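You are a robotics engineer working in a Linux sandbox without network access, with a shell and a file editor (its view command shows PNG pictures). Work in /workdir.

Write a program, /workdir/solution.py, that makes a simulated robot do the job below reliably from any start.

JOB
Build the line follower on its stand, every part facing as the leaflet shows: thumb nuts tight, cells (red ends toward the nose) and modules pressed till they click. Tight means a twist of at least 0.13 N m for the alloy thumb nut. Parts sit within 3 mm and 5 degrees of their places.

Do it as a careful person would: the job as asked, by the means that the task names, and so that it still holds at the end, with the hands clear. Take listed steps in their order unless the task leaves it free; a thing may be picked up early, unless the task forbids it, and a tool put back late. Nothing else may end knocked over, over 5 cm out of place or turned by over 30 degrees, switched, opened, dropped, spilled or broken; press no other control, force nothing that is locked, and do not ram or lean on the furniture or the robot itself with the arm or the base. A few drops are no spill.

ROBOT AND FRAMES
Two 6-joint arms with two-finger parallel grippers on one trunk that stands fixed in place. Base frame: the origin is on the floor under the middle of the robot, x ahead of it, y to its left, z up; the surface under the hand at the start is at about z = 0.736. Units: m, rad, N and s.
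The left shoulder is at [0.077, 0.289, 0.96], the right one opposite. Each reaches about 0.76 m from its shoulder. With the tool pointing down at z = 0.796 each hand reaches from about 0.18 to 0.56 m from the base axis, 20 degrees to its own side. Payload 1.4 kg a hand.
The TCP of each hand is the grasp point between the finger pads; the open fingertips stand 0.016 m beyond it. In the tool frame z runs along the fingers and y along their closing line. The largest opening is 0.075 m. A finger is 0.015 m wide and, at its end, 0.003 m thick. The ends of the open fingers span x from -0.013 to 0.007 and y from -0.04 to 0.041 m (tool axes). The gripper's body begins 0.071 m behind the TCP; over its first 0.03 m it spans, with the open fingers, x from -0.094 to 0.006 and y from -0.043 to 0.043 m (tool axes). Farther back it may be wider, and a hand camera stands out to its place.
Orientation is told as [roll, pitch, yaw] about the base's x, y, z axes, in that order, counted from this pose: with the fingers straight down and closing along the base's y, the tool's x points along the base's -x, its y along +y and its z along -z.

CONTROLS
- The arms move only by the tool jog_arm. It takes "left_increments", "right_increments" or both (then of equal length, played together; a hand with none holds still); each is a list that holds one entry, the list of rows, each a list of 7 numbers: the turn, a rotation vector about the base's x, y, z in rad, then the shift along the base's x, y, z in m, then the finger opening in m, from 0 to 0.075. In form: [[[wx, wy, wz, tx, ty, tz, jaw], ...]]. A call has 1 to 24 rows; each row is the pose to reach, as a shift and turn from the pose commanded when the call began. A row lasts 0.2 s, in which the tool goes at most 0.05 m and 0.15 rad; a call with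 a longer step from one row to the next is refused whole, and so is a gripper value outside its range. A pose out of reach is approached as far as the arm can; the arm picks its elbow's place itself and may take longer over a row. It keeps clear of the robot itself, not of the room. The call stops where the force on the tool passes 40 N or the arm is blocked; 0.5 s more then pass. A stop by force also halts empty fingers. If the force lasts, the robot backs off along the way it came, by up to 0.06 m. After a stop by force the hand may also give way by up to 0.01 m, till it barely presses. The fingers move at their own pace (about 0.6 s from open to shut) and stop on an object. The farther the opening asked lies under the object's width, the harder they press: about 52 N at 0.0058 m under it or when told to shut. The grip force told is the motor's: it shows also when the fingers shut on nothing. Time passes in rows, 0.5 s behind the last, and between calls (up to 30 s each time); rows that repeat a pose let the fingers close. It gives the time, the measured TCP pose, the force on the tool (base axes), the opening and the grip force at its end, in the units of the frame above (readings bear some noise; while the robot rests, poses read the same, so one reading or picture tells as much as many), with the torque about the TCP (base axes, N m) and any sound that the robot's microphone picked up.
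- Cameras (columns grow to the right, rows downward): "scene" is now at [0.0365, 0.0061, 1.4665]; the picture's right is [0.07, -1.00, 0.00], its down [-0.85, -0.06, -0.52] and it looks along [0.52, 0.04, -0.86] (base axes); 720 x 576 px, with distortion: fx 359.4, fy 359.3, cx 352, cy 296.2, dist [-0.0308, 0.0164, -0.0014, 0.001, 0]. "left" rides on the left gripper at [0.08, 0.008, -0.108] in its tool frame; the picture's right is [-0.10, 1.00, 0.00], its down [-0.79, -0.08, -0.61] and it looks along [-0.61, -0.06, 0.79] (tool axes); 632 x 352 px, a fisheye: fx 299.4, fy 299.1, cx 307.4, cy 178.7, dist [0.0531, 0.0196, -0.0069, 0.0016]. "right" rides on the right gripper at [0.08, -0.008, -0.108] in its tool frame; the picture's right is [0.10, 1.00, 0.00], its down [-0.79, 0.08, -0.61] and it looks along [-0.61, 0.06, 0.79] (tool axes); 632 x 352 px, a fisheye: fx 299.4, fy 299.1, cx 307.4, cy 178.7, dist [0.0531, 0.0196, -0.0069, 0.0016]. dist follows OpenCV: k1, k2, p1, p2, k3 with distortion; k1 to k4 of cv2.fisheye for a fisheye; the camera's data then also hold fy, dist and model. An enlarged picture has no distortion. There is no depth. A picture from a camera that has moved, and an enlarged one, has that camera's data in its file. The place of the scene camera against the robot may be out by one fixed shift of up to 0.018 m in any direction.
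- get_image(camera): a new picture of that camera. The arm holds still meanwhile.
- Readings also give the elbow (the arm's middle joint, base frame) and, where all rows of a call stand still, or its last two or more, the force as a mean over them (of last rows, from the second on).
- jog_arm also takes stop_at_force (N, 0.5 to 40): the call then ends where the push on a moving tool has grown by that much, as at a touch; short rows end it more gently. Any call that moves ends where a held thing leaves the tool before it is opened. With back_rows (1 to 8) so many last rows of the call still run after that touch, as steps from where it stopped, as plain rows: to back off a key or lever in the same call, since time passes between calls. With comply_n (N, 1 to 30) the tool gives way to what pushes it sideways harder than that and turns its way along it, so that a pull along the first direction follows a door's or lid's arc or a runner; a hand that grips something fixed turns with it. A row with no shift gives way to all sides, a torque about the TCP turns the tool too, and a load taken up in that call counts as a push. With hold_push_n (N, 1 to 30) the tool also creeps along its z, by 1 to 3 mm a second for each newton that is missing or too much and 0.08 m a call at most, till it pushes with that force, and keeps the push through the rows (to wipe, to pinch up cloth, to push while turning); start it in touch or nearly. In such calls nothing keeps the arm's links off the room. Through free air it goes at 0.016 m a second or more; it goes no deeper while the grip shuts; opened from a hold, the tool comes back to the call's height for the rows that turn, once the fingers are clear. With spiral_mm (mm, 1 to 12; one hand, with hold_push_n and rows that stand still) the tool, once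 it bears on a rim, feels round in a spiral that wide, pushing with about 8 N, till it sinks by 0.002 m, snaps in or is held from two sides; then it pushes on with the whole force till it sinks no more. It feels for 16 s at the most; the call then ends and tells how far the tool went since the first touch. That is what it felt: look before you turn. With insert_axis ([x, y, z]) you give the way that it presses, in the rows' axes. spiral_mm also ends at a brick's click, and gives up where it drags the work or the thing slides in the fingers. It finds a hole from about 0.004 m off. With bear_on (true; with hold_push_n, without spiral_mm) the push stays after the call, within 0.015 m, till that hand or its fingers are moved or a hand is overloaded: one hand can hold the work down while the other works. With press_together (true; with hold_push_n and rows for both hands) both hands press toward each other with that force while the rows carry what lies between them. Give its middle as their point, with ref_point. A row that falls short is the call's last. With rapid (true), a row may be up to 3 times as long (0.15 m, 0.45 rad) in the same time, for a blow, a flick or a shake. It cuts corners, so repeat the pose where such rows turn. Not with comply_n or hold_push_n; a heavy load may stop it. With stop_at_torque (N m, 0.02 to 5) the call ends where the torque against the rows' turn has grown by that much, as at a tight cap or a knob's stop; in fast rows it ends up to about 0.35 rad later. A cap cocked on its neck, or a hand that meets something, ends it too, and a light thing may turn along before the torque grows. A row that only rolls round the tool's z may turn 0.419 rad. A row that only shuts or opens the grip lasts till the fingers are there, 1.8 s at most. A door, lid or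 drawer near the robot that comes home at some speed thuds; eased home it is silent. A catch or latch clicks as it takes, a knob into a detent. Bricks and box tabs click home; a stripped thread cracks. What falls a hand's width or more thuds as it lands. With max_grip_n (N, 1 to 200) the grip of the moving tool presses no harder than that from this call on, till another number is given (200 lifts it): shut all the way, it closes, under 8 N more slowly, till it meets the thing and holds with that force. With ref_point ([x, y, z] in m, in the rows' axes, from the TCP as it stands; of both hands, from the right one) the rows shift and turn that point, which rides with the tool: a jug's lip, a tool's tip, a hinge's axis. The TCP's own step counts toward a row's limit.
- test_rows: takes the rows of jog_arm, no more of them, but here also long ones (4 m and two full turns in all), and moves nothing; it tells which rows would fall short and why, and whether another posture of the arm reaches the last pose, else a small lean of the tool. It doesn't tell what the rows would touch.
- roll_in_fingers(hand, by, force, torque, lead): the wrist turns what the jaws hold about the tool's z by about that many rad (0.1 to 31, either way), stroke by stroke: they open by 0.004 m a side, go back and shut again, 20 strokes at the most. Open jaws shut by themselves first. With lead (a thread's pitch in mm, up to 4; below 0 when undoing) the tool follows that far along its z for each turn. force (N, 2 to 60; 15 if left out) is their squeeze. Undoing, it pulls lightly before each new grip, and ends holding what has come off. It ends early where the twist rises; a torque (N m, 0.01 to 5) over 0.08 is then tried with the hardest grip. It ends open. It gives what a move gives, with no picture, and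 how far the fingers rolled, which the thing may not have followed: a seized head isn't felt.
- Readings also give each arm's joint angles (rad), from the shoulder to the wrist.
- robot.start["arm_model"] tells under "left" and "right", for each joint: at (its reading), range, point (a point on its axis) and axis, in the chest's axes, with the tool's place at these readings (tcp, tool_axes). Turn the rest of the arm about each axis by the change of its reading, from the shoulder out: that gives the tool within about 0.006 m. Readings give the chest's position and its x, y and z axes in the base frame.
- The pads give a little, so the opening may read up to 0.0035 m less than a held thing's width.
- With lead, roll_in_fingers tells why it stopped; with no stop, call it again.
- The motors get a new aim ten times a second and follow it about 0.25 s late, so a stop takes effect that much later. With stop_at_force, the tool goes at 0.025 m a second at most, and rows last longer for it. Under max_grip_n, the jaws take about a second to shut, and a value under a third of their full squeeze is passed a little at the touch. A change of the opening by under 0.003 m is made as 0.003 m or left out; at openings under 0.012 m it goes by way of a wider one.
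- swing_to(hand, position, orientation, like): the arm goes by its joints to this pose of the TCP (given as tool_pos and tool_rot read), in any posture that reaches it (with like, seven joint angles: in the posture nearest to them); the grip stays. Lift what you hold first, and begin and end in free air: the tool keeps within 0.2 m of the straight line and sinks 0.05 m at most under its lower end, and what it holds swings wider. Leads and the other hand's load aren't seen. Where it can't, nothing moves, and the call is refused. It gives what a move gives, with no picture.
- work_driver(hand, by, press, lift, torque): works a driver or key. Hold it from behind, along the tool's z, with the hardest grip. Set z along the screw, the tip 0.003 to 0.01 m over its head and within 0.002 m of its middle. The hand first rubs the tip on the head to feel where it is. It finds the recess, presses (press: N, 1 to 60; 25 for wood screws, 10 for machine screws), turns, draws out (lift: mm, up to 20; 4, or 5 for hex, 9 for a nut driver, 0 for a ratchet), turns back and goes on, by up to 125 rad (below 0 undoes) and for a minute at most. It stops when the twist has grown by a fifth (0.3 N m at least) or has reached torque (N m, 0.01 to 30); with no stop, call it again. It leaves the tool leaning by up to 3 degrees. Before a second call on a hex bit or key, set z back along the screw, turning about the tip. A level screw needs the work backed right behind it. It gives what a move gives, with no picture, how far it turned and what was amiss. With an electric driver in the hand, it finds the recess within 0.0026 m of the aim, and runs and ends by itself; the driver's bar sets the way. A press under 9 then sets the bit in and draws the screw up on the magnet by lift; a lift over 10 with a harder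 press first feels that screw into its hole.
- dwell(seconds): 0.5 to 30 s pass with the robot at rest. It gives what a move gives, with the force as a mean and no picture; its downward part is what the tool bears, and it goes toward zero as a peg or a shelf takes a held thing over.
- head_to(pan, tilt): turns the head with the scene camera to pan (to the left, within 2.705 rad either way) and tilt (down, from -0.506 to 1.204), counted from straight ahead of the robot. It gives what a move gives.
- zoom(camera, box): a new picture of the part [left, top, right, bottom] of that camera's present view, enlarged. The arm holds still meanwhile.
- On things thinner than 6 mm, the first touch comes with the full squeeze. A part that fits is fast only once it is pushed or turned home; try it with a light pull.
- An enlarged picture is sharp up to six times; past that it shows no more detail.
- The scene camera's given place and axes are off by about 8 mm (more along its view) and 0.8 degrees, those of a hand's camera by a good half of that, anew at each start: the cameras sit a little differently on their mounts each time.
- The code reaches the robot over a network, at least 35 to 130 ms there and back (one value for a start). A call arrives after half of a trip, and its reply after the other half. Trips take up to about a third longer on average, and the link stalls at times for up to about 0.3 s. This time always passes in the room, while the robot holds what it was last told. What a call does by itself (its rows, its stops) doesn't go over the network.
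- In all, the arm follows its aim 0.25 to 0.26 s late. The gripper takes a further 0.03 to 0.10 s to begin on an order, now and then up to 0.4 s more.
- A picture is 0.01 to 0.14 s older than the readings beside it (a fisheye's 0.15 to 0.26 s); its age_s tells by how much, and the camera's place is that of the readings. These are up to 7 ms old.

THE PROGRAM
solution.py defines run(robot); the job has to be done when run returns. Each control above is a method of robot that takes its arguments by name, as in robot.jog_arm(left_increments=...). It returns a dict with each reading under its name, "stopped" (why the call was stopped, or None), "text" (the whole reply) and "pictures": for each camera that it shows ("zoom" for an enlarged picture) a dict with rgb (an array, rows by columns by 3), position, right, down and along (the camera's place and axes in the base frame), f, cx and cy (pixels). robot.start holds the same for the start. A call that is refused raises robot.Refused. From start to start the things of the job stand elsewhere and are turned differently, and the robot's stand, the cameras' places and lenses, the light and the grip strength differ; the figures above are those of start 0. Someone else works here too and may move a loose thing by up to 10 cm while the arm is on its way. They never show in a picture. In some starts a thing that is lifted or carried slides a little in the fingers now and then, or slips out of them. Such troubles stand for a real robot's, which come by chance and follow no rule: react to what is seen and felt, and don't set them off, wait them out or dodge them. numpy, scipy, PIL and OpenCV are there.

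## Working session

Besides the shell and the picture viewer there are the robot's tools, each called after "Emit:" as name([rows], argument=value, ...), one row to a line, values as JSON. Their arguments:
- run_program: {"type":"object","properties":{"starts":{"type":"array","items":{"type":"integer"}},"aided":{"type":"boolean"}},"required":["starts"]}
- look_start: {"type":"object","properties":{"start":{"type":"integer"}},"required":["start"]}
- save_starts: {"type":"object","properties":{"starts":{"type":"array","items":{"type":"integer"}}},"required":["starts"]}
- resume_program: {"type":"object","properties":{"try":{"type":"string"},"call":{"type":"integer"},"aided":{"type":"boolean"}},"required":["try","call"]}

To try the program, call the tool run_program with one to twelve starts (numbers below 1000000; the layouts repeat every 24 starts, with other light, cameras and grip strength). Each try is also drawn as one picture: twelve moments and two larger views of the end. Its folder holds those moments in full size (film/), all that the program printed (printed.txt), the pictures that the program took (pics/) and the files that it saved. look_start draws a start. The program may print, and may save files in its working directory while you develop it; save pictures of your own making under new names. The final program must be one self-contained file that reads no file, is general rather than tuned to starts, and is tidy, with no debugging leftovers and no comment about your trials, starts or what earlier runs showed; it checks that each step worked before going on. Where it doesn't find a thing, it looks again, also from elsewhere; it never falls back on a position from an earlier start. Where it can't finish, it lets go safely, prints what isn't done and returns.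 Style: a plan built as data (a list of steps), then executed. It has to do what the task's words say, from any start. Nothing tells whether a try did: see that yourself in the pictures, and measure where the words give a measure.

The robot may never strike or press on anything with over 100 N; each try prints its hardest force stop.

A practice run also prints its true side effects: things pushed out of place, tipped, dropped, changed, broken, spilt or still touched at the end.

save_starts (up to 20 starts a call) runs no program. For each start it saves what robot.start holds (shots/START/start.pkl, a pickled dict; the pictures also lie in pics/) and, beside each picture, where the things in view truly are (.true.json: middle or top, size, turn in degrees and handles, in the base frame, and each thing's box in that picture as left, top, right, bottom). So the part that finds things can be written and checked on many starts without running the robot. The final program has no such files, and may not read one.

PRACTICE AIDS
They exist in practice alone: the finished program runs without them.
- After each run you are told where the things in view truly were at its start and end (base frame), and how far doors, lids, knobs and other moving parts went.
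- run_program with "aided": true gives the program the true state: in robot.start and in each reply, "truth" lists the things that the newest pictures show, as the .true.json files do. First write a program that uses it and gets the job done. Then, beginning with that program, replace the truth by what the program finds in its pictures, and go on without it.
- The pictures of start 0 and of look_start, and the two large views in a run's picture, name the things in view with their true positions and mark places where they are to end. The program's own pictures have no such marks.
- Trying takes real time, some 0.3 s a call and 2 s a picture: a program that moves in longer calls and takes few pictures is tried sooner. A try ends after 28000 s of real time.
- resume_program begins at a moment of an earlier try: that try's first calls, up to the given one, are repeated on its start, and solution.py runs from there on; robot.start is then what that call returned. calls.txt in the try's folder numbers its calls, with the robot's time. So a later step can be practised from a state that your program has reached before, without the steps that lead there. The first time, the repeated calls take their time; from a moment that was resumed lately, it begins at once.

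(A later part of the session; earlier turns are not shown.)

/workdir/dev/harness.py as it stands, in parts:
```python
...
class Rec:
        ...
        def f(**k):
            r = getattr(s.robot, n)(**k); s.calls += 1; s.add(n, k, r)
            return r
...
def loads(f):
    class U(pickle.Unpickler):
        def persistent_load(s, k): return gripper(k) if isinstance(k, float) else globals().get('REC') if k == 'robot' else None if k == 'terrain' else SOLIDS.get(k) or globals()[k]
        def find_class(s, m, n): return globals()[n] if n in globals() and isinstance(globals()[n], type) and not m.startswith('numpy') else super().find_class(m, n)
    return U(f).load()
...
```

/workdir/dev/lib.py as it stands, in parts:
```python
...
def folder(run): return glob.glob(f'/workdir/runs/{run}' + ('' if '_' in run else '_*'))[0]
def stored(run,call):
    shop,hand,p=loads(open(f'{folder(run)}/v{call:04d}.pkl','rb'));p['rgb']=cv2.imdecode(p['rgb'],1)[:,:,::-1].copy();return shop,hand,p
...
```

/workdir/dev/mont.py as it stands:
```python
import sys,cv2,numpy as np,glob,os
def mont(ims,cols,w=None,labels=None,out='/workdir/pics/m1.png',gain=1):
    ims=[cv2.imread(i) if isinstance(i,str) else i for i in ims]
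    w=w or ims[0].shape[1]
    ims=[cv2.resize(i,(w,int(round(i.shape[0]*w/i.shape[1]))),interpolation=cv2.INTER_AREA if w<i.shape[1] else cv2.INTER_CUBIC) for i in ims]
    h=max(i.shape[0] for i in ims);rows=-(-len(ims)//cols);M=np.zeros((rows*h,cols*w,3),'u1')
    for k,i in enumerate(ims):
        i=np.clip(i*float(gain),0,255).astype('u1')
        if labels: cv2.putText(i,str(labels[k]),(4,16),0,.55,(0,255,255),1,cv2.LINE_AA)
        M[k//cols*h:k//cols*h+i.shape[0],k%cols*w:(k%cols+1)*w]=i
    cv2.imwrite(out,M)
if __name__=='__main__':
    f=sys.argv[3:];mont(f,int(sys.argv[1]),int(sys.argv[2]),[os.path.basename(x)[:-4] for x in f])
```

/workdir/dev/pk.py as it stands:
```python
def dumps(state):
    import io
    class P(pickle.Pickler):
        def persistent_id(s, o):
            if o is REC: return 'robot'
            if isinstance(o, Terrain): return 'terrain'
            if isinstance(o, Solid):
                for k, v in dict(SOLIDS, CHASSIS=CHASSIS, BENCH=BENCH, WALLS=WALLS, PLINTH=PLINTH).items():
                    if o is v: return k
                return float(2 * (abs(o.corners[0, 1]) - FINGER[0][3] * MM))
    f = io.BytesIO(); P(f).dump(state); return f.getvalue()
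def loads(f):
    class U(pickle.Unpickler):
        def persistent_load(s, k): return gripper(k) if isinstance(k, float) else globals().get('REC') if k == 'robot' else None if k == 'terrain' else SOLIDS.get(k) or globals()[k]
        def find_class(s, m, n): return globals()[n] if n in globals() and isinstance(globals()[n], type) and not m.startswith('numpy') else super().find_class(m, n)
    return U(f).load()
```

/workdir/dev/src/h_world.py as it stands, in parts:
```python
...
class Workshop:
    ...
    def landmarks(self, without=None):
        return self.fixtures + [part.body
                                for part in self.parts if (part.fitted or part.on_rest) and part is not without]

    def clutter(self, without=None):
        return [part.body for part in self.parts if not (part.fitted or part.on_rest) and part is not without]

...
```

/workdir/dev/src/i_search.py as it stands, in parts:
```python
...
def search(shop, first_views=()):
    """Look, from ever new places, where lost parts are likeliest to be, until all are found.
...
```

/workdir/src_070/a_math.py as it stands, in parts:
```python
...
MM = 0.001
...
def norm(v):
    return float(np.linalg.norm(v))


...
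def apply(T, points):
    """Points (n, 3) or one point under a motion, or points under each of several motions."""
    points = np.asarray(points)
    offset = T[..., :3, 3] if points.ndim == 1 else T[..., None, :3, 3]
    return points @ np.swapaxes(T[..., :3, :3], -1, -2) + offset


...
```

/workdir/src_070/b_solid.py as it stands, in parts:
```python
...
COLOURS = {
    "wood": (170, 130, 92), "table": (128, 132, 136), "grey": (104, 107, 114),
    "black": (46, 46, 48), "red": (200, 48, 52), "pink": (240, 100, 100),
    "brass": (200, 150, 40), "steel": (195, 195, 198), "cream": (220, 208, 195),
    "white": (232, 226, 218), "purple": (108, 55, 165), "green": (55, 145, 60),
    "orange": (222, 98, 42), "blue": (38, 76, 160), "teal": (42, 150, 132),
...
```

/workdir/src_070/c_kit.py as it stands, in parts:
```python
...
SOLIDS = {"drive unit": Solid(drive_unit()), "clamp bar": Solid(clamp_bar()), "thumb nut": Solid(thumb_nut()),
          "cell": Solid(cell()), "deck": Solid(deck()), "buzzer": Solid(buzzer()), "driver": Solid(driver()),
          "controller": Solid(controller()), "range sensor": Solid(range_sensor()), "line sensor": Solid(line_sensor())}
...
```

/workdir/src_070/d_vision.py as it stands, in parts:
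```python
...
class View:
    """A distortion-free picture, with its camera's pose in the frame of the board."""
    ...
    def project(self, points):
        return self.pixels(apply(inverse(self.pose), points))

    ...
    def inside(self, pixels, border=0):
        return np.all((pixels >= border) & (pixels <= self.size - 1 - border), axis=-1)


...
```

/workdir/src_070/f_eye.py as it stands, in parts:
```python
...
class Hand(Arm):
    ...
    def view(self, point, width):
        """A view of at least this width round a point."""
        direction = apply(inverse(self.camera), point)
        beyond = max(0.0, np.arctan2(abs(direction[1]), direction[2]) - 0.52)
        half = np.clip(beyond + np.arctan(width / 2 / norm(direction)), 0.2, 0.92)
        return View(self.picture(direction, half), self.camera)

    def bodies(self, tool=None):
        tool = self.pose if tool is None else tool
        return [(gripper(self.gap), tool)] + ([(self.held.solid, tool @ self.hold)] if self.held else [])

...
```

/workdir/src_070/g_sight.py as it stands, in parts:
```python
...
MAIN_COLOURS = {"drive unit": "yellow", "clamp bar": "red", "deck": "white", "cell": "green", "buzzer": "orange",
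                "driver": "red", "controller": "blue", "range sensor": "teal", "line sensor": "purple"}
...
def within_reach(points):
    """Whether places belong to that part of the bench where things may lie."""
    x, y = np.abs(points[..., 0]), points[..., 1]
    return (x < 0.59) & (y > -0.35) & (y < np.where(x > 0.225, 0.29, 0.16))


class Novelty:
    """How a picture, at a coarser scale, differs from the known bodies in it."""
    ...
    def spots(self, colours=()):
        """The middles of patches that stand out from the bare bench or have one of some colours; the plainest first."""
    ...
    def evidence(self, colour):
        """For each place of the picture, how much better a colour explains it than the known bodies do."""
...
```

```bash
cd /workdir/dev; ./M 071_start5 4 400 943 946 947 1189 071_start3/1124 071_start3/1149 071_start3/1060 071_start3/1352; sed -n 1,302p src/g_sight.py
```

```text
# ----------------------------------------------------------------------------
# Noticing things on the bench and telling what they are
# ----------------------------------------------------------------------------

MAIN_COLOURS = {"drive unit": "yellow", "clamp bar": "red", "deck": "white", "cell": "green", "buzzer": "orange",
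                "driver": "red", "controller": "blue", "range sensor": "teal", "line sensor": "purple"}
COMPASS = rot_z(np.arange(16) * np.pi / 8)[:, 0]
LONG = 0.06
SURE = 0.7


def within_reach(points):
    """Whether places belong to that part of the bench where things may lie."""
    x, y = np.abs(points[..., 0]), points[..., 1]
    return (x < 0.59) & (y > -0.35) & (y < np.where(x > 0.225, 0.29, 0.16))


class Novelty:
    """How a picture, at a coarser scale, differs from the known bodies in it."""

    def __init__(self, view, bodies, scale, window):
        self.view, self.scale, self.maps = view, scale, {}
        small = cv2.resize(view.smooth(0.3 * scale), None, fx=1 / scale, fy=1 / scale, interpolation=cv2.INTER_AREA)
        self.shape = small.shape[:2]
        self.pixels = (np.indices(self.shape)[::-1].transpose(1, 2, 0) + 0.5) * scale - 0.5
        depth, colour, owner, _ = trace(view, bodies, self.pixels.reshape(-1, 2))
        self.points = apply(view.pose, view.rays(self.pixels.reshape(-1, 2)) * depth[:, None]).reshape(small.shape)
        self.depth, self.owner = depth.reshape(self.shape), owner.reshape(self.shape)
        self.expected = tones(colour ** 2, 110).reshape(small.shape)
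        self.bare, change = np.zeros(self.shape, bool), tones(small, view.level) - self.expected
        lighting = np.zeros_like(change) + np.median(change[self.owner >= 0], axis=0)
        for level in (0, TABLE):
            flat = ((np.abs(self.points[..., 2] - level) < 0.1 * MM) & (self.owner == 0)).astype(np.uint8)
            inner = cv2.erode(flat, np.ones((3, 3))) > 0
            if inner.sum() > 60:
                self.bare |= inner
                lighting[flat > 0] = self.background(change, inner, window)[flat > 0]
        self.change = change - lighting
        self.surprise = self.oddness(self.change)

    @staticmethod
    def oddness(change):
        """Shadows make a surface darker, and hardly change its hue."""
        light = change[..., 0] / np.where(change[..., 0] > 0, 0.06, 0.16)
        return np.sqrt(light ** 2 + np.sum(change[..., 1:] ** 2, axis=-1) / (0.035 + 0.1 * np.abs(change[..., 0])) ** 2)

    def background(self, change, mask, window):
        smooth = np.zeros_like(change) + np.median(change[mask], axis=0)
        for width, tolerance in ((2 * window, 6), (window, 3), (window, 2)):
            weight = (mask / (1 + (self.oddness(change - smooth) / tolerance) ** 4)).astype(np.float32)[..., None]
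            blurred = cv2.GaussianBlur(np.dstack([(change - smooth) * weight, weight]), (0, 0), width)
            smooth += blurred[..., :3] / (blurred[..., 3:] + 0.02)
        return smooth

    def spots(self, colours=()):
        """The middles of patches that stand out from the bare bench or have one of some colours; the plainest first."""
        odd = self.bare & (self.surprise > 2.2)
        for colour in colours:
            alike = (self.evidence(0.8 * np.array(COLOURS[colour])) > 0.3) & (self.depth > 0.15)
            odd |= cv2.morphologyEx(alike.astype(np.uint8), cv2.MORPH_OPEN, np.ones((3, 3))) > 0
        odd = cv2.morphologyEx((odd & within_reach(self.points)).astype(np.uint8), cv2.MORPH_CLOSE, np.ones((3, 3)))
        count, labels = cv2.connectedComponents(odd)
        area = (self.depth * self.scale / self.view.f / MM) ** 2
        found = []
        for label in range(1, count):
            patch = labels == label
            weight = np.sum(area[patch] * np.minimum(self.surprise[patch], 6))
            floor = self.points[patch].mean(0)
            if weight > 150 and patch.sum() > 3 and norm(floor - self.view.pose[:3, 3]) < 0.45:
                found.append((weight, self.view.on_level(self.pixels[patch].mean(0), floor[2] + 0.007)[0]))
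        return sorted(found, key=lambda item: -item[0])

    def glints(self):
        """The places on top of other things that look most like bare metal, the likeliest first."""
        raised = (self.points[..., 2] > 0.02) & (self.depth > 0.15) & within_reach(self.points)
        metal = np.where(raised, self.evidence(0.6 * np.array(COLOURS["steel"])).clip(-1), -1)
        metal = cv2.GaussianBlur(metal, (0, 0), 1.7)
        peaks = raised & (metal == cv2.dilate(metal, np.ones((9, 9))))
        return self.points[peaks][np.argsort(-metal[peaks])]

    def evidence(self, colour):
        """For each place of the picture, how much better a colour explains it than the known bodies do."""
        key = tuple(np.round(colour / 10))
        if key not in self.maps:
            meant = tones((10 * np.array(key)) ** 2, 110) - self.expected
            miss = (self.change - meant) / np.array([0.4, 0.14, 0.14])
            miss[..., 1:] /= 1 + 1.2 * np.linalg.norm(meant[..., 1:], axis=-1, keepdims=True)
            plain = np.where(self.bare, np.minimum(self.surprise, 8), np.minimum(self.surprise / 3, 2.5))
            odds = (1 + plain ** 2 / 2) / (2 + np.minimum(np.sum(miss ** 2, axis=-1), 40))
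            self.maps[key] = np.log(odds).astype(np.float32)
        return self.maps[key]

    def score(self, solid, pose, reach=0, stride=1):
        """The evidence for a body at the best of some shifts, that shift, its area (mm2) and the share that shows."""
        corners = self.view.project(apply(pose, solid.corners))
        at, skip = (corners + 0.5) / self.scale, max(1, stride // 2)
        low, high = (np.clip(end, 0, self.shape[::-1]).astype(int) for end in (at.min(0), at.max(0) + 1))
        places = np.mgrid[low[1]:high[1]:skip, low[0]:high[0]:skip].reshape(2, -1)
        depth, colour, owner, _ = trace(self.view, [(solid, pose)], self.pixels[tuple(places)])
        shown = (owner == 0) & (depth < self.depth[tuple(places)] + 0.004)
        if not shown.any():
            return -np.inf, np.zeros(2), 0.0, 0.0
        steps = stride * np.mgrid[-reach:reach + 1, -reach:reach + 1].reshape(2, -1, 1)
        at = np.clip(places[:, None, shown] + steps, 0, np.array(self.shape)[:, None, None] - 1)
        shades, which = np.unique(np.round(colour[shown], -1), axis=0, return_inverse=True)
        totals = sum(self.evidence(shade)[tuple(at[..., which.ravel() == k])].sum(1) for k, shade in enumerate(shades))
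        area = (depth[shown].mean() * skip * self.scale / self.view.f / MM) ** 2
        share = self.view.inside(corners).mean() * shown.sum() / np.sum(owner == 0)
        return area * totals.max(), steps[::-1, totals.argmax(), 0] * self.scale, area * shown.sum(), share


@cache
def outer_points(kind):
    return skin(SOLIDS[kind], 0.005)


def lying(kind, R, place, terrain):
    """The pose of a part, turned so, that rests on the terrain with its middle over a place."""
    pose = frame(R, np.r_[place[:2], 0] - R @ SOLIDS[kind].middle)
    return shift(z=-terrain.clearance(apply(pose, outer_points(kind)))) @ pose


def on_sight_line(kind, R, view, pixel, terrain):
    """Likewise, with its middle seen at a pixel."""
    eye, points = view.pose[:3, 3], (outer_points(kind) - SOLIDS[kind].middle) @ R.T
    ray = (view.on_level(pixel, 0)[0] - eye) / -eye[2]
    low, high = TABLE, min(0.11, eye[2] - 0.02)
    for count in (25, 25):
        heights = np.linspace(high, low, count)
        free = terrain.clearance(points + (eye + np.outer(heights - eye[2], ray))[:, None]) > 0
        last = count - 1 - np.argmax(free[::-1])
        high, low = heights[last], heights[min(last + 1, count - 1)]
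    return frame(R, eye + (high - eye[2]) * ray - R @ SOLIDS[kind].middle)


def unlike(kind, turns, R, angle):
    """Whether a turn of a part looks different, by more than an angle, from all of some others."""
    return not turns or np.einsum("nab,sab->ns", turns, R @ SYMMETRIES[kind][:, :3, :3]).max() < 1 + 2 * np.cos(angle)


def leaning(kind, ways):
    """The turns in which a part may lie flat or leaning down some ways, each with the number of its stance."""
    leans = [np.eye(3)] + [rot(np.cross(UP, way) * angle * DEG) for angle in (13, 27, 40) for way in ways]
    return [(k, lean @ turn) for lean in leans for k, (R, _) in enumerate(stances(kind))
            for turn in headings(kind, R, 15 * DEG)]


@cache
def leaning_anyhow(kind):
    found = []
    for stance, R in leaning(kind, COMPASS):
        if unlike(kind, [turn for _, turn in found], R, 13 * DEG):
            found.append((stance, R))
    return found


def likely_turns(kind, place, terrain):
    """At a step, a small part may lean down it; a long one may lie across anything near by."""
    solid = SOLIDS[kind]
    shares = [0.2, 0.4, 0.6] if solid.span > LONG else [0.4]
    heights = terrain.height(place + np.multiply.outer(shares, COMPASS * solid.span))
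    if np.ptp(heights) < 0.004:
        return leaning(kind, [])
    if solid.span > LONG:
        return leaning_anyhow(kind)
    return leaning(kind, [unit((heights.mean() - heights[0]) @ COMPASS + 1e-9)])


@dataclass
class Finding:
    kind: str
    pose: np.ndarray
    match: float
    evidence: float
    area: float
    shown: float

    @property
    def worth(self):
        """Where colours tell, one good outline counts as much as another."""
        return max(self.evidence, 60 * self.match) * (0.3 + min(self.match, 0.8 if self.kind in MAIN_COLOURS else 1))

    @property
    def sound(self):
        """Colours and outline both speak for it, or else the outline alone does so beyond doubt."""
        needed = 0.75 if self.evidence < 0.25 * self.area else 0.45 if self.kind in MAIN_COLOURS else 0.58
        return self.shown > 0.65 and self.match > needed


def examine(novelty, others, kind, pose, terrain):
    """Fit a part on the terrain to a picture, from a guess; the larger it is, the more its size tells its height."""
    solid, view = SOLIDS[kind], novelty.view
    per_mm, bulk = view.f * MM / norm(pose[:3, 3] - view.pose[:3, 3]), max(1.0, solid.span / 0.05)
    for reaches in ((max(2.4 * per_mm * bulk, 9), 7), (6, 3)):
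        flat = np.ptp(terrain.height(apply(pose, outer_points(kind)))) < MM
        level = flat and settled(kind, pose[:3, :3])[2] @ pose[2, :3] > np.cos(6 * DEG)
        tilt, rise = (0.15, 0.15) if level else (5, 0.4)
        prior = stiffness(np.array([tilt, tilt, 8]) * DEG, np.array([3, 3, rise * bulk ** 2]) * bulk * MM)
        R, middle = pose[:3, :3], apply(pose, solid.middle)
        if unit(view.pose[:3, 3] - middle)[2] > 0.45:
            resting = on_sight_line(kind, R, view, view.project(middle), terrain)
        else:
            resting = lying(kind, R, middle, terrain)
        pose = pose if solid.span > LONG and reaches[0] < 9 else resting
        fit = fit_edges([view], [(solid, pose)], others, apply(pose, solid.middle), prior, reaches, spacing=4)
        pose = fit.motion @ pose
    evidence, _, area, shown = novelty.score(solid, pose)
    return Finding(kind, pose, fit.match, evidence, area, shown)


def confirm(novelty, others, kind, pose, terrain):
    """Fit a part where it should be, and if need be from a little to each side."""
    findings = []
    for step in [np.zeros(3), *3.5 * MM * rot_z(np.arange(6) * np.pi / 3)[:, 0]]:
        findings.append(examine(novelty, others, kind, shift(*step) @ pose, terrain))
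        if findings[-1].match > SURE:
            break
    return max(findings, key=lambda found: found.match)


def strip_gap(view, pose, others):
    """How much lighter the middle of a buzzer's base looks than its corners, on its x faces and its y faces.

    The gap between its two strips shows on the y faces; a face that is not seen gives 0.
    """
    eye = apply(inverse(pose), view.pose[:3, 3]) - [0, 0, 0.004]
    tone = tones(view.smooth(1.2), view.level)[..., 0]
    contrasts = []
    for axis in (0, 1):
        points = np.zeros((3, 3, 4, 3))
        points[..., axis] = 6.5 * np.sign(eye[axis])
        points[..., 1 - axis] = np.add.outer([-5.4, 0, 5.4], [-0.4, 0, 0.4])[..., None]
        points[..., 2] = [1.2, 1.8, 2.4, 3]
        points = apply(pose, points.reshape(-1, 3) * MM)
        pixels = view.project(points)
        depths = trace(view, others + [(SOLIDS["buzzer"], pose)], pixels)[0]
        hidden = depths < apply(inverse(view.pose), points)[:, 2] - 0.003
        if abs(unit(eye)[axis]) < 0.4 or hidden.any() or not view.inside(pixels).all():
            contrasts.append(0.0)
        else:
            samples = cv2.remap(tone, pixels[None].astype(np.float32), None, cv2.INTER_LINEAR)
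            left, middle, right = samples.reshape(3, -1).mean(1)
            contrasts.append(middle - min(left, right) + 1e-6)
    return contrasts


def fluting(view, pose):
    """How much more the tone changes round the near side of a nut than along its axis."""
    x, y, _ = apply(inverse(pose), view.pose[:3, 3])
    rim = rot_z(np.arctan2(y, x) + np.linspace(-0.9, 0.9, 21))[:, None, :, 0] * 8.5
    points = apply(pose, (rim + np.outer(np.linspace(5, 10, 7), UP)) * MM)
    tone = cv2.remap(tones(view.smooth(1.2), view.level)[..., 0], view.project(points).astype(np.float32), None,
                     cv2.INTER_LINEAR)
    return np.median(np.abs(np.diff(tone, axis=0))) / (np.median(np.abs(np.diff(tone, axis=1))) + 0.002)


def likeliest_bore(view, pixels, place):
    """Which of some pixels looks most like a nut's bore, dark in an even ring, as a point level with a place."""
    rings = view.project(place + np.multiply.outer([MM, 4.5 * MM, 7 * MM],
                                                   COMPASS).reshape(-1, 3)) - view.project(place)
    tone = cv2.remap(tones(view.smooth(1.2), view.level)[..., 0], (pixels[:, None] + rings).astype(np.float32), None,
                     cv2.INTER_LINEAR)
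    bore, ring = np.split(tone, [len(COMPASS)], axis=1)
    return view.on_level(pixels[np.argmax((ring.mean(1) - bore.mean(1)) / (ring.std(1) + 0.03))], place[2])[0]


def identify(novelty, others, place, kinds, terrain):
    """What lies near a place in a close view: the findings, the best first."""
    view, guesses, findings = novelty.view, [], []
    distance = norm(place - view.pose[:3, 3])
    seen_at = np.linalg.norm(novelty.pixels - view.project(place), axis=2) * distance / view.f

    def aligned(kind, R, pixel, reach, share):
        stride = max(1, round(share * SOLIDS[kind].span * view.f / distance / novelty.scale))
        score, step, *_ = novelty.score(SOLIDS[kind], on_sight_line(kind, R, view, pixel, terrain), reach, stride)
        return score, pixel + step

    for kind in kinds:
        near = seen_at < SOLIDS[kind].span / 2 + 0.006
        colours = {name: np.array(COLOURS[name]) for name in {piece.colour for piece in SOLIDS[kind].pieces}}
        gains = np.max([novelty.evidence(shade * colour)[near] for colour in colours.values() for shade in (1, 0.6)],
                       0).clip(0)
        if kind not in MAIN_COLOURS:
            bore = likeliest_bore(view, novelty.pixels[seen_at < max(0.022, 1.5 * seen_at.min())], place + 0.005 * UP)
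            findings.append(examine(novelty, others, kind, lying(kind, np.eye(3), bore, terrain), terrain))
        elif novelty.evidence(0.8 * colours[MAIN_COLOURS[kind]])[near].clip(0).sum() < 0.1 * gains.sum():
            continue
        if gains.sum() > 10:
            middle = np.average(novelty.pixels[near], axis=0, weights=gains)
            guesses += [(*aligned(kind, R, middle, 6, 0.06), kind, stance, R)
                        for stance, R in likely_turns(kind, view.on_level(middle, place[2])[0], terrain)]
    guesses.sort(key=lambda guess: -guess[0])
    chosen, tried = {kind: [] for kind in kinds}, set()
    for rank, (score, pixel, kind, stance, R) in enumerate(guesses):
        rival = not chosen[kind] and score > 0.7 * guesses[0][0]
        wanted = rank < 40 and len(findings) < 9 or rival or kind == guesses[0][2] and (kind, stance) not in tried
        if wanted and unlike(kind, chosen[kind], R, 18 * DEG):
            tried.add((kind, stance))
            chosen[kind].append(R)
            pose = on_sight_line(kind, R, view, aligned(kind, R, pixel, 3, 0.03)[1], terrain)
            findings.append(examine(novelty, others, kind, pose, terrain))
    return sorted(findings, key=lambda found: -found.worth)
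```

View /workdir/pics/m1.png

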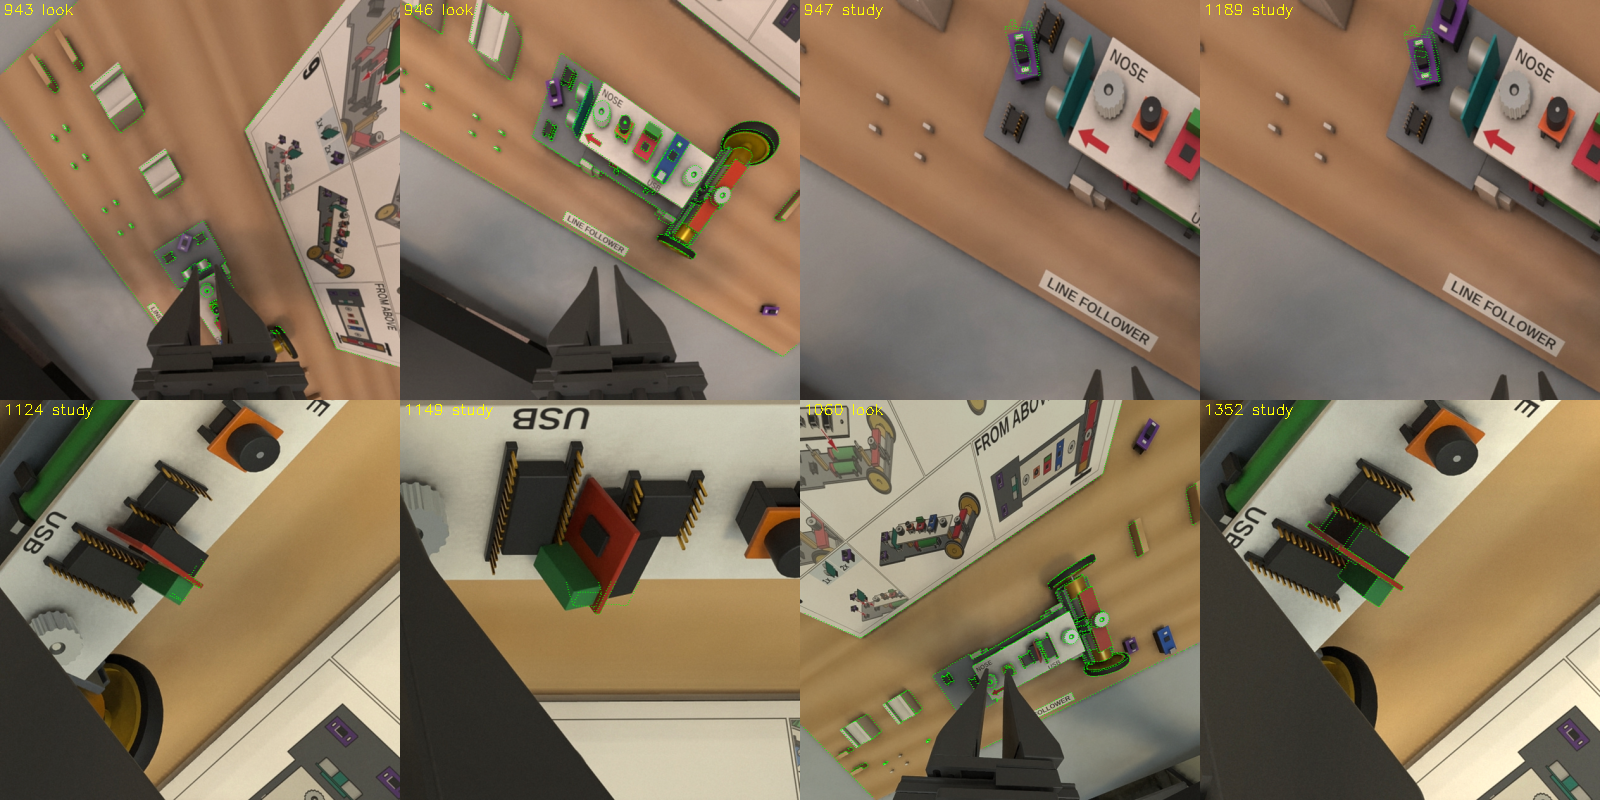

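```bash
cd /workdir/dev; cat lib.py; grep -n "def keep" -A22 harness.py; grep -n "TRUTH" -B6 -A6 z2.py | head -50
```

```text
import glob,json,pickle,time,sys,os
for _f in sorted(glob.glob('/workdir/dev/src/*.py')): exec(compile(open(_f).read(),_f,'exec'))
from mont import mont
np.set_printoptions(precision=3,suppress=True,linewidth=200)
def load(f):
    p=json.load(open(f+'.json'));p['rgb']=cv2.imread(f+'.png')[:,:,::-1].copy();return p
def campose(p):
    U,_,V=np.linalg.svd(np.c_[p['right'],p['down'],p['along']]);return frame(U@V,p['position'])
def overlay(view,bodies,others=(),scale=2,crop=None,gain=None,spacing=3,col=(0,255,0)):
    line=outline(view,list(bodies),list(others),spacing)
    gain=gain or 130/view.level
    im=cv2.resize(np.clip(view.rgb[:,:,::-1]*gain,0,255).astype('u1'),None,fx=scale,fy=scale,interpolation=cv2.INTER_CUBIC)
    for u in np.round((line.pixels+.5)*scale-.5).astype(int): im[u[1],u[0]]=col; im[u[1],min(u[0]+1,im.shape[1]-1)]=col
    if crop is True and len(line.pixels):
        c=(line.pixels.min(0)+line.pixels.max(0))/2*scale;h=(np.ptp(line.pixels,axis=0).max()/2+12)*scale
        im=cv2.getRectSubPix(im,(int(2*h),int(2*h)),(float(int(c[0]))+.5,float(int(c[1]))+.5))
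    elif crop not in (None,True): im=im[int(crop[1]*scale):int(crop[3]*scale),int(crop[0]*scale):int(crop[2]*scale)]
    return im
def render(view,bodies,step=1):
    u,v=np.meshgrid(np.arange(0,view.size[0],step),np.arange(0,view.size[1],step))
    d,c,o,_=trace(view,bodies,np.c_[u.ravel(),v.ravel()].astype(float))
    return c.reshape(*u.shape,3)[:,:,::-1].astype('u1')
def say(*a,**k):
    if os.environ.get('SAY'): print(*a)
def snap(*a,**k): pass
def fmt(d): return np.r_[d[:3] / DEG, d[3:] / MM]
exec(open('/workdir/dev/pk.py').read())
def keep(*a): pass
def checkpoint(*a): pass
IDLE_FRICTION = np.array([4.5, 6, 5, 8, 10, 10]) * 1e-3; LOAD_FRICTION=.14; SAG=np.full(6,.035)
def folder(run): return glob.glob(f'/workdir/runs/{run}' + ('' if '_' in run else '_*'))[0]
def stored(run,call):
    shop,hand,p=loads(open(f'{folder(run)}/v{call:04d}.pkl','rb'));p['rgb']=cv2.imdecode(p['rgb'],1)[:,:,::-1].copy();return shop,hand,p
def replay(run,call):
    shop,hand,p=stored(run,call);shop.bench=Terrain(shop.fixtures);shop.ground=Terrain(shop.room,shop.bench)
    class R:
        n=call
        def zoom(s,**k): s.n+=1;return dict(text='',pictures=dict(zoom=stored(run,s.n-1)[2]))
    hand.robot=R();hand.rested=True;return shop,hand
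32:def keep(hand, reply):
33-    p = dict(reply['pictures']['zoom']); p['rgb'] = cv2.imencode('.jpg', np.ascontiguousarray(p['rgb'][:, :, ::-1]), [1, 96, cv2.IMWRITE_JPEG_SAMPLING_FACTOR, cv2.IMWRITE_JPEG_SAMPLING_FACTOR_444])[1]
34-    open(f'v{REC.calls:04d}.pkl', 'wb').write(dumps((SHOP, hand, p)))
35-def dumps(state):
36-    import io
37-    class P(pickle.Pickler):
38-        def persistent_id(s, o):
39-            if o is REC: return 'robot'
40-            if isinstance(o, Terrain): return 'terrain'
41-            if isinstance(o, Solid):
42-                for k, v in dict(SOLIDS, CHASSIS=CHASSIS, BENCH=BENCH, WALLS=WALLS, PLINTH=PLINTH).items():
43-                    if o is v: return k
44-                return float(2 * (abs(o.corners[0, 1]) - FINGER[0][3] * MM))
45-    f = io.BytesIO(); P(f).dump(state); return f.getvalue()
46-def loads(f):
47-    class U(pickle.Unpickler):
48-        def persistent_load(s, k): return gripper(k) if isinstance(k, float) else globals().get('REC') if k == 'robot' else None if k == 'terrain' else SOLIDS.get(k) or globals()[k]
49-        def find_class(s, m, n): return globals()[n] if n in globals() and isinstance(globals()[n], type) and not m.startswith('numpy') else super().find_class(m, n)
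50-    return U(f).load()
51-def checkpoint(name, state): open(f'cp_{REC.calls:04d}_{name}.pkl', 'wb').write(dumps(state))
52-def restore(blob):
53-    import io
54-    shop = loads(io.BytesIO(zlib.decompress(base64.b64decode(blob)))); shop.bench = Terrain(shop.fixtures); shop.ground = Terrain(shop.room, shop.bench); globals()['SHOP'] = shop
1-def truth_report(shop, true, kinds=None):
2-    o = []
3-    for t in REC.truth:
4-        k = KINDS.get(t['name'], 'other')
5-        c = apply(inverse(true), np.array(t['centre'])) / MM
6-        if (kinds is None or k in kinds) and abs(c[0]) < 150 and abs(c[1]) < 80: o.append(f"{k[:5]} {np.round(c, 1)} y{t['yaw'] - np.degrees(np.arctan2(true[1, 0], true[0, 0])):.0f} t{t.get('tilt')}")
7:    say('TRUTH', *o)
8-def do_steps(shop, steps, tries=7):
9-    globals()['TRIES'] = tries
10-    fails = 0
11-    for i in steps:
12-        step = PLAN[i]; t0 = REC.t; c0 = REC.calls
13-        say('=== STEP', i, step.name)
```

```bash
cd /workdir/dev; cat > q1.py <<'E'
from lib import *
import re
cases=[]
for d in sorted(glob.glob('/workdir/runs/0[4-7]*')):
    if not os.path.exists(d+'/log.txt') or not glob.glob(d+'/v0*.pkl'): continue
    run=d.split('/')[-1];L=[(int(m.group(1)),l) for l in open(d+'/log.txt') for m in [re.match(r'\[ *(\d+)',l)] if m]
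    have=sorted(int(f[-8:-4]) for f in glob.glob(d+'/v[0-9]*.pkl'))
    for c,l in L:
        m=re.search(r'TROUBLE (?:practice drop of the (.*)|the (.*) slipped out)',l)
        if not m: continue
        kind=(m.group(1) or m.group(2)).strip()
        try:
            first=next(h for h in have if h>c);twins=[p.middle for p in stored(run,first)[0].parts if p.kind==kind]
            for c2,l2 in L:
                if c2>c and 'gripped' in l2:
                    h=stored(run,next(h for h in have if h>c2))[1]
                    if h.held and h.held.kind==kind and all(norm(t-h.held.middle)>.012 for t in twins):
                        cases.append((run,kind,c,c2,h.held.pose));break
        except Exception as e: print(run,c,type(e))
for run,c,c2,at in (('071_start0',164,260,243),('071_start6',140,243,None)):
    if at: cases.append((run,'clamp bar',c,c2,[p for p in stored(run,at)[0].parts if p.kind=='clamp bar'][0].pose))
pickle.dump(cases,open('fallen.pkl','wb'))
for run,kind,c,c2,pose in cases:
    m=apply(pose,SOLIDS[kind].middle)/MM
    if m[2]>20 or c2-c>25: print(run,kind,c,c2-c,m.round(),int(np.degrees(np.arccos(pose[2,2]))))
print(len(cases))
E
python q1.py
```

```text
049_start66 drive unit 99 10 [-251.   13.   22.] 85
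049_start86 drive unit 82 14 [-318.   11.   33.] 91
049_start95 drive unit 53 40 [-215.   -1.   35.] 94
050_start83 drive unit 81 18 [-70. -55.  35.] 87
050_start94 drive unit 116 11 [-42. -89.  22.] 90
071_start0 drive unit 64 14 [114. -41.  37.] 87
071_start0 drive unit 116 12 [-220.  157.   22.] 92
071_start1 drive unit 47 9 [12. 36. 39.] 81
071_start1 cell 292 128 [  3. -15.  41.] 21
071_start1 deck 449 15 [29. 33. 47.] 21
071_start1 thumb nut 484 18 [-50. -20.  63.] 1
071_start179 drive unit 97 13 [-159.   63.   32.] 90
071_start3 drive unit 136 13 [ 47. -53.  31.] 96
071_start3 thumb nut 254 661 [171.   9.   6.] 179
071_start3 deck 437 99 [161.  37.  45.] 30
071_start3 driver 1058 300 [27.  4. 68.] 71
071_start3 controller 1395 8 [40. -1. 70.] 8
071_start3 line sensor 1524 39 [-151. -206.   -5.] 0
071_start4 drive unit 86 12 [114. -44.  43.] 82
071_start4 drive unit 135 11 [64. 41. 36.] 100
071_start4 deck 446 24 [161.  40.  44.] 30
071_start5 drive unit 64 10 [ 121. -153.   28.] 105
071_start5 drive unit 121 18 [-319.   23.   33.] 91
071_start5 thumb nut 234 222 [ -38. -184.   -6.] 0
071_start5 deck 396 17 [18. 58. 30.] 24
071_start5 line sensor 941 83 [ 171. -209.   -5.] 0
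071_start6 drive unit 93 13 [67. 43. 38.] 86
071_start7 drive unit 90 11 [-319.   10.   33.] 96
071_start7 drive unit 104 10 [-50. 108.  21.] 85
071_start7 thumb nut 215 35 [  25. -188.   -3.] 89
071_start7 thumb nut 542 42 [  -8. -285.   -6.] 0
071_start7 line sensor 1022 34 [ 39. -92.   7.] 0
071_start0 clamp bar 164 96 [86. 11. 29.] 176
72
```

```bash
cd /workdir/dev; ./L 071_start5 150 | sed -n '/^\[1299/,$p' | grep -E "start|gripped|\[\('line" | cut -c1-100 | tail -8; cat > q2.py <<'E'
from lib import *
def snap_pose(run,n):
    f=open(folder(run)+'/snaps.pkl','rb')
    while True:
        x=loads(f)
        if x[0]==n: return x[2]
if __name__=='__main__':
  ims=[]
  for run,n,col in (('071_start5',943,'purple'),('071_start5',946,'purple'),('071_start3',1060,'red'),('071_start0',166,'red'),('071_start6',142,'red'),('071_start1',294,'green')):
    shop,hand,p=stored(run,n);view=View(p,snap_pose(run,n))
    nov=Novelty(view, shop.landmarks() + shop.clutter() + shop.room + hand.bodies(), 2, 8)
    e=nov.evidence(0.8*np.array(COLOURS[col]))
    print(run,n,[(int(w),(s/MM).round()) for w,s in nov.spots({col})][:8])
    a=cv2.resize(np.clip(p['rgb'][...,::-1]*(120/p['rgb'].mean()),0,255).astype('u1'),(316,316),interpolation=cv2.INTER_AREA)
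    b=np.dstack([np.clip(-e*80,0,255),np.clip(e*250,0,255),(e>.3)*255]).astype('u1')
    ims.append(np.vstack([a,b]))
  cv2.imwrite('/workdir/pics/m1.png',np.hstack(ims))
E
python q2.py; grep -n "COLOURS = " -A8 src/b_solid.py; grep -n "def tones" -A10 src/d_vision.py
```

```text
[1332 2513s] study [-124.94 22.53 84.72] [('line', 2, -944, 385, 0.0), ('line', 2, -944, 385, 0.0)]
[1346 2531s] study [-124.94 22.53 84.72] [('line', 2, -723, 403, 0.0), ('line', 2, -723, 403, 0.0)]
[1347 2531s] study [-132.83 -2.7 7.] [('line', 1, -56, 433, 0.67), ('line', 1, -56, 433, 0.67), ('li
[1348 2531s] study [-241.35 26.36 7.] [('line', 72, -443, 255, 0.07), ('line', 72, -443, 255, 0.07),
[1357 2552s] study [-124.94 22.53 84.72] [('line', 3, -63, 24, 0.03), ('line', 3, -63, 24, 0.03)]
[1366 2566s] start line sensor 1.66 left width 24.0 40.0 skew 0.0 along [-0.02 -0.01 -1.] tip [-1. 0
[1371 2574s] study [-121.65 1.05 30.73] [('line', 0, 9, 403, 0.79), ('line', 0, 9, 403, 0.79), ('lin
[1375 2582s] gripped 23.1 of 24.0 50.9
071_start5 943 [(245, array([96., 65.,  7.]))]
071_start5 946 [(325, array([-149.,   20.,    7.]))]
071_start3 1060 [(512, array([92., 53.,  7.])), (171, array([ 94., -59.,   7.]))]
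071_start0 166 [(282, array([195.,  63.,   7.])), (281, array([  15., -199.,   -5.])), (260, array([88., 65.,  7.])), (239, array([ 91., -56.,   7.])), (223, array([-185., -102.,    7.])), (217, array([75., 83.,  7.])), (155, array([414., -21.,   7.])), (153, array([364., -36.,   7.]))]
071_start6 142 [(606, array([ -74., -112.,    7.])), (352, array([195.,  61.,   7.])), (242, array([317., -33.,   7.]))]
071_start1 294 [(332, array([87., 49.,  7.])), (310, array([ 93., -58.,   7.])), (267, array([10., 39.,  7.])), (180, array([-177.,  -59.,    7.])), (180, array([51., 39.,  7.])), (175, array([196.,  75.,   7.])), (154, array([-16., -98.,   7.]))]
5:COLOURS = {
6-    "wood": (170, 130, 92), "table": (128, 132, 136), "grey": (104, 107, 114),
7-    "black": (46, 46, 48), "red": (200, 48, 52), "pink": (240, 100, 100),
8-    "brass": (200, 150, 40), "steel": (195, 195, 198), "cream": (220, 208, 195),
9-    "white": (232, 226, 218), "purple": (108, 55, 165), "green": (55, 145, 60),
10-    "orange": (222, 98, 42), "blue": (38, 76, 160), "teal": (42, 150, 132),
11-    "yellow": (205, 155, 25), "bore": (70, 62, 55), "finger": (52, 48, 46), "maroon": (80, 18, 20),
12-}
13-
8:def tones(light, level):
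9-    """Log brightness and two hues: steps in these do not depend on the light's strength or cast."""
10-    return 0.5 * np.log(light.astype(np.float32) + np.float32(0.3 * level) ** 2) @ TONE_MIX.T
11-
12-
13-class View:
14-    """A distortion-free picture, with its camera's pose in the frame of the board."""
15-
16-    def __init__(self, picture, pose):
17-        self.rgb = np.ascontiguousarray(picture["rgb"])
18-        self.f = float(picture["f"])
```

View /workdir/pics/m1.png

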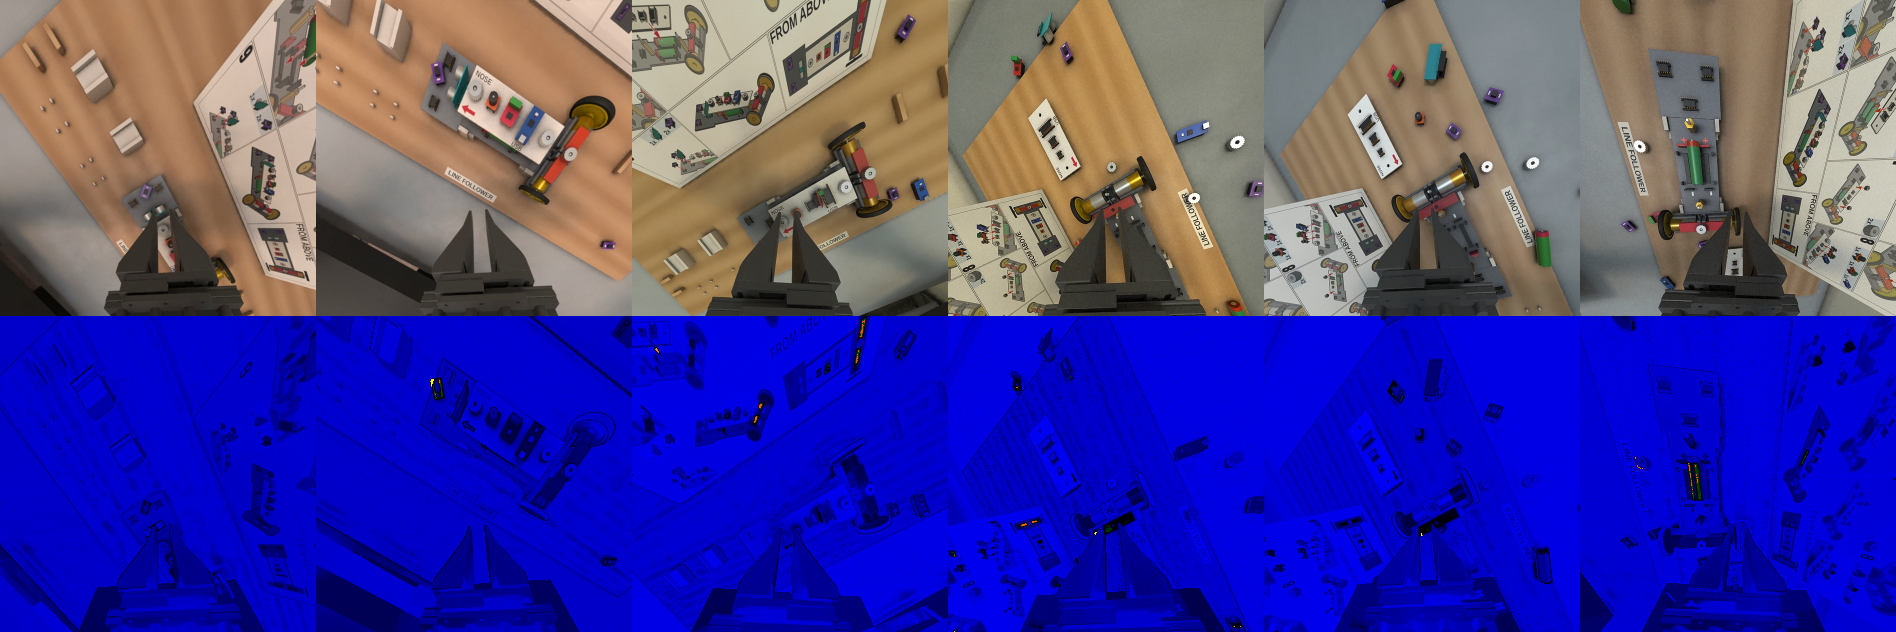

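```bash
cd /workdir/dev; sed -n 1,7p src/d_vision.py; grep -n "def trace" -A36 src/d_vision.py; cat > q3.py <<'E'
from lib import *
import collections,random
def snaps(run):
    f=open(folder(run)+'/snaps.pkl','rb');o={}
    try:
        while True:
            x=loads(f);o.setdefault(x[0],(x[1],x[2]))
    except EOFError: return o
if __name__=='__main__':
  H=collections.defaultdict(list);random.seed(0)
  names=list(COLOURS);C=np.array([COLOURS[n] for n in names],float)
  for run in ('068_start8','068_start12','068_start13','068_start14','068_start22','068_start102','071_start1','071_start3','071_start5','071_start7'):
    S=snaps(run);calls=[c for c,(t,_) in S.items() if t=='look']
    for n in random.sample(calls,10):
        shop,hand,p=stored(run,n);view=View(p,S[n][1])
        if view.f>450: continue
        B=shop.landmarks() + shop.clutter() + shop.room + hand.bodies()
        nov=Novelty(view,B,2,8)
        hue=np.linalg.norm(nov.change[...,1:],axis=-1)
        for k,(solid,_) in enumerate(B):
            m=nov.owner==k
            if k==0: m=m&(nov.points[...,2]>.002)&within_reach(nov.points)
            name='bench' if k==0 else 'chassis' if k==1 else next((a for a,b in SOLIDS.items() if b is solid),'hand' if k==len(B)-1 else 'room')
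            H[name].append(hue[m])
        for part in shop.parts:
            if part.fitted and part.kind in MAIN_COLOURS and view.inside(view.project(part.middle),30) and random.random()<.4:
                k=[b[1] is part.pose for b in B].index(True)
                n2=Novelty(view,B[:k]+B[k+1:],2,8);m=(nov.owner==k)&~n2.bare
                H['NEW '+part.kind].append(np.linalg.norm(n2.change[...,1:],axis=-1)[m])
  for k in sorted(H):
    h=np.concatenate(H[k])
    if len(h): print(k,len(h),np.percentile(h,[25,50,75,90,97,99.5]))
E
python q3.py
```

```text
# ----------------------------------------------------------------------------
# Fitting solids to pictures
# ----------------------------------------------------------------------------

TONE_MIX = np.array([[1 / 3, 1 / 3, 1 / 3], [1.1, -1.1, 0], [0.45, 0.45, -0.9]], np.float32)


54:def trace(view, bodies, pixels):
55-    """Depth, expected colour, index and shininess of the nearest of the (solid, pose) bodies at these pixels."""
56-    rays = view.rays(pixels)
57-    depth = np.full(len(rays), 9.0)
58-    colour = np.tile(np.array(COLOURS["table"], float), (len(rays), 1))
59-    rise, shiny, owner = np.ones(len(rays)), np.zeros(len(rays), bool), np.full(len(rays), -1)
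60-    if not len(rays):
61-        return depth, colour, owner, shiny
62-    u, v = pixels.T.copy()
63-    for index, (solid, pose) in enumerate(bodies):
64-        to_camera = inverse(view.pose) @ pose
65-        local = apply(to_camera, solid.corners)
66-        starts = solid.corner_at[:-1]
67-        at = view.pixels(local)
68-        low, high = np.minimum.reduceat(at, starts), np.maximum.reduceat(at, starts)
69-        shown = (np.maximum.reduceat(local[:, 2], starts) > 0) & np.all(
70-            (high >= pixels.min(0)) & (low <= pixels.max(0)), axis=1)
71-        normals = solid.planes[:, :3] @ to_camera[:3, :3].T
72-        offsets = solid.planes[:, 3] + normals @ to_camera[:3, 3]
73-        upward = solid.planes[:, :3] @ pose[2, :3]
74-        for k in np.flatnonzero(shown):
75-            near = np.flatnonzero((u >= low[k, 0]) & (u <= high[k, 0]) & (v >= low[k, 1]) & (v <= high[k, 1]))
76-            if not len(near):
77-                continue
78-            faces = slice(solid.plane_at[k], solid.plane_at[k + 1])
79-            slope = normals[faces] @ rays[near].T + 1e-12
80-            reach = offsets[faces, None] / slope
81-            entries = np.where(slope < 0, reach, -np.inf)
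82-            entry = entries.max(0)
83-            hit = (entry < np.where(slope > 0, reach, np.inf).min(0)) & (entry > 0) & (entry < depth[near])
84-            face = entries[:, hit].argmax(0) + faces.start
85-            near = near[hit]
86-            depth[near], owner[near] = entry[hit], index
87-            colour[near], rise[near], shiny[near] = solid.face_colour[face], upward[face], solid.face_shiny[face]
88-    shade = 0.58 + 0.42 * np.clip(rise, -0.4, 1)
89-    mirror = shiny & (rise < 0.3)
90-    if mirror.any():
NEW buzzer 402 [0.083 0.305 0.633 0.781 0.891 1.105]
NEW cell 1839 [0.28  0.443 0.597 0.858 1.013 1.398]
NEW clamp bar 2904 [0.776 0.861 0.937 1.026 1.166 1.26 ]
NEW controller 319 [0.089 0.244 0.492 0.557 0.61  0.641]
NEW deck 2925 [0.074 0.163 0.842 1.    1.223 1.43 ]
NEW drive unit 9362 [0.184 0.611 0.947 1.188 1.271 1.312]
NEW driver 2128 [0.425 0.728 1.006 1.053 1.079 1.28 ]
NEW line sensor 326 [0.178 0.306 0.41  0.465 0.502 0.545]
bench 76875 [0.034 0.064 0.106 0.162 0.221 0.312]
buzzer 4450 [0.051 0.177 0.476 0.72  0.848 0.987]
cell 20490 [0.251 0.36  0.546 0.787 0.995 1.638]
chassis 108491 [0.016 0.036 0.093 0.192 0.448 0.785]
clamp bar 19707 [0.367 0.464 0.599 0.786 1.484 1.499]
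controller 17238 [0.089 0.286 0.427 0.624 0.895 1.1  ]
deck 61574 [0.022 0.041 0.105 0.129 0.391 0.922]
drive unit 65365 [0.062 0.157 0.417 0.618 0.797 0.966]
driver 7247 [0.31  0.44  0.605 0.906 1.461 1.521]
hand 973719 [0.03  0.049 0.077 0.128 0.315 0.473]
line sensor 9085 [0.127 0.316 0.504 0.63  0.751 0.851]
range sensor 9598 [0.097 0.321 0.603 0.791 0.998 1.264]
room 725805 [0.025 0.042 0.072 0.107 0.196 0.302]
thumb nut 11387 [0.026 0.071 0.211 0.431 0.527 0.549]
```

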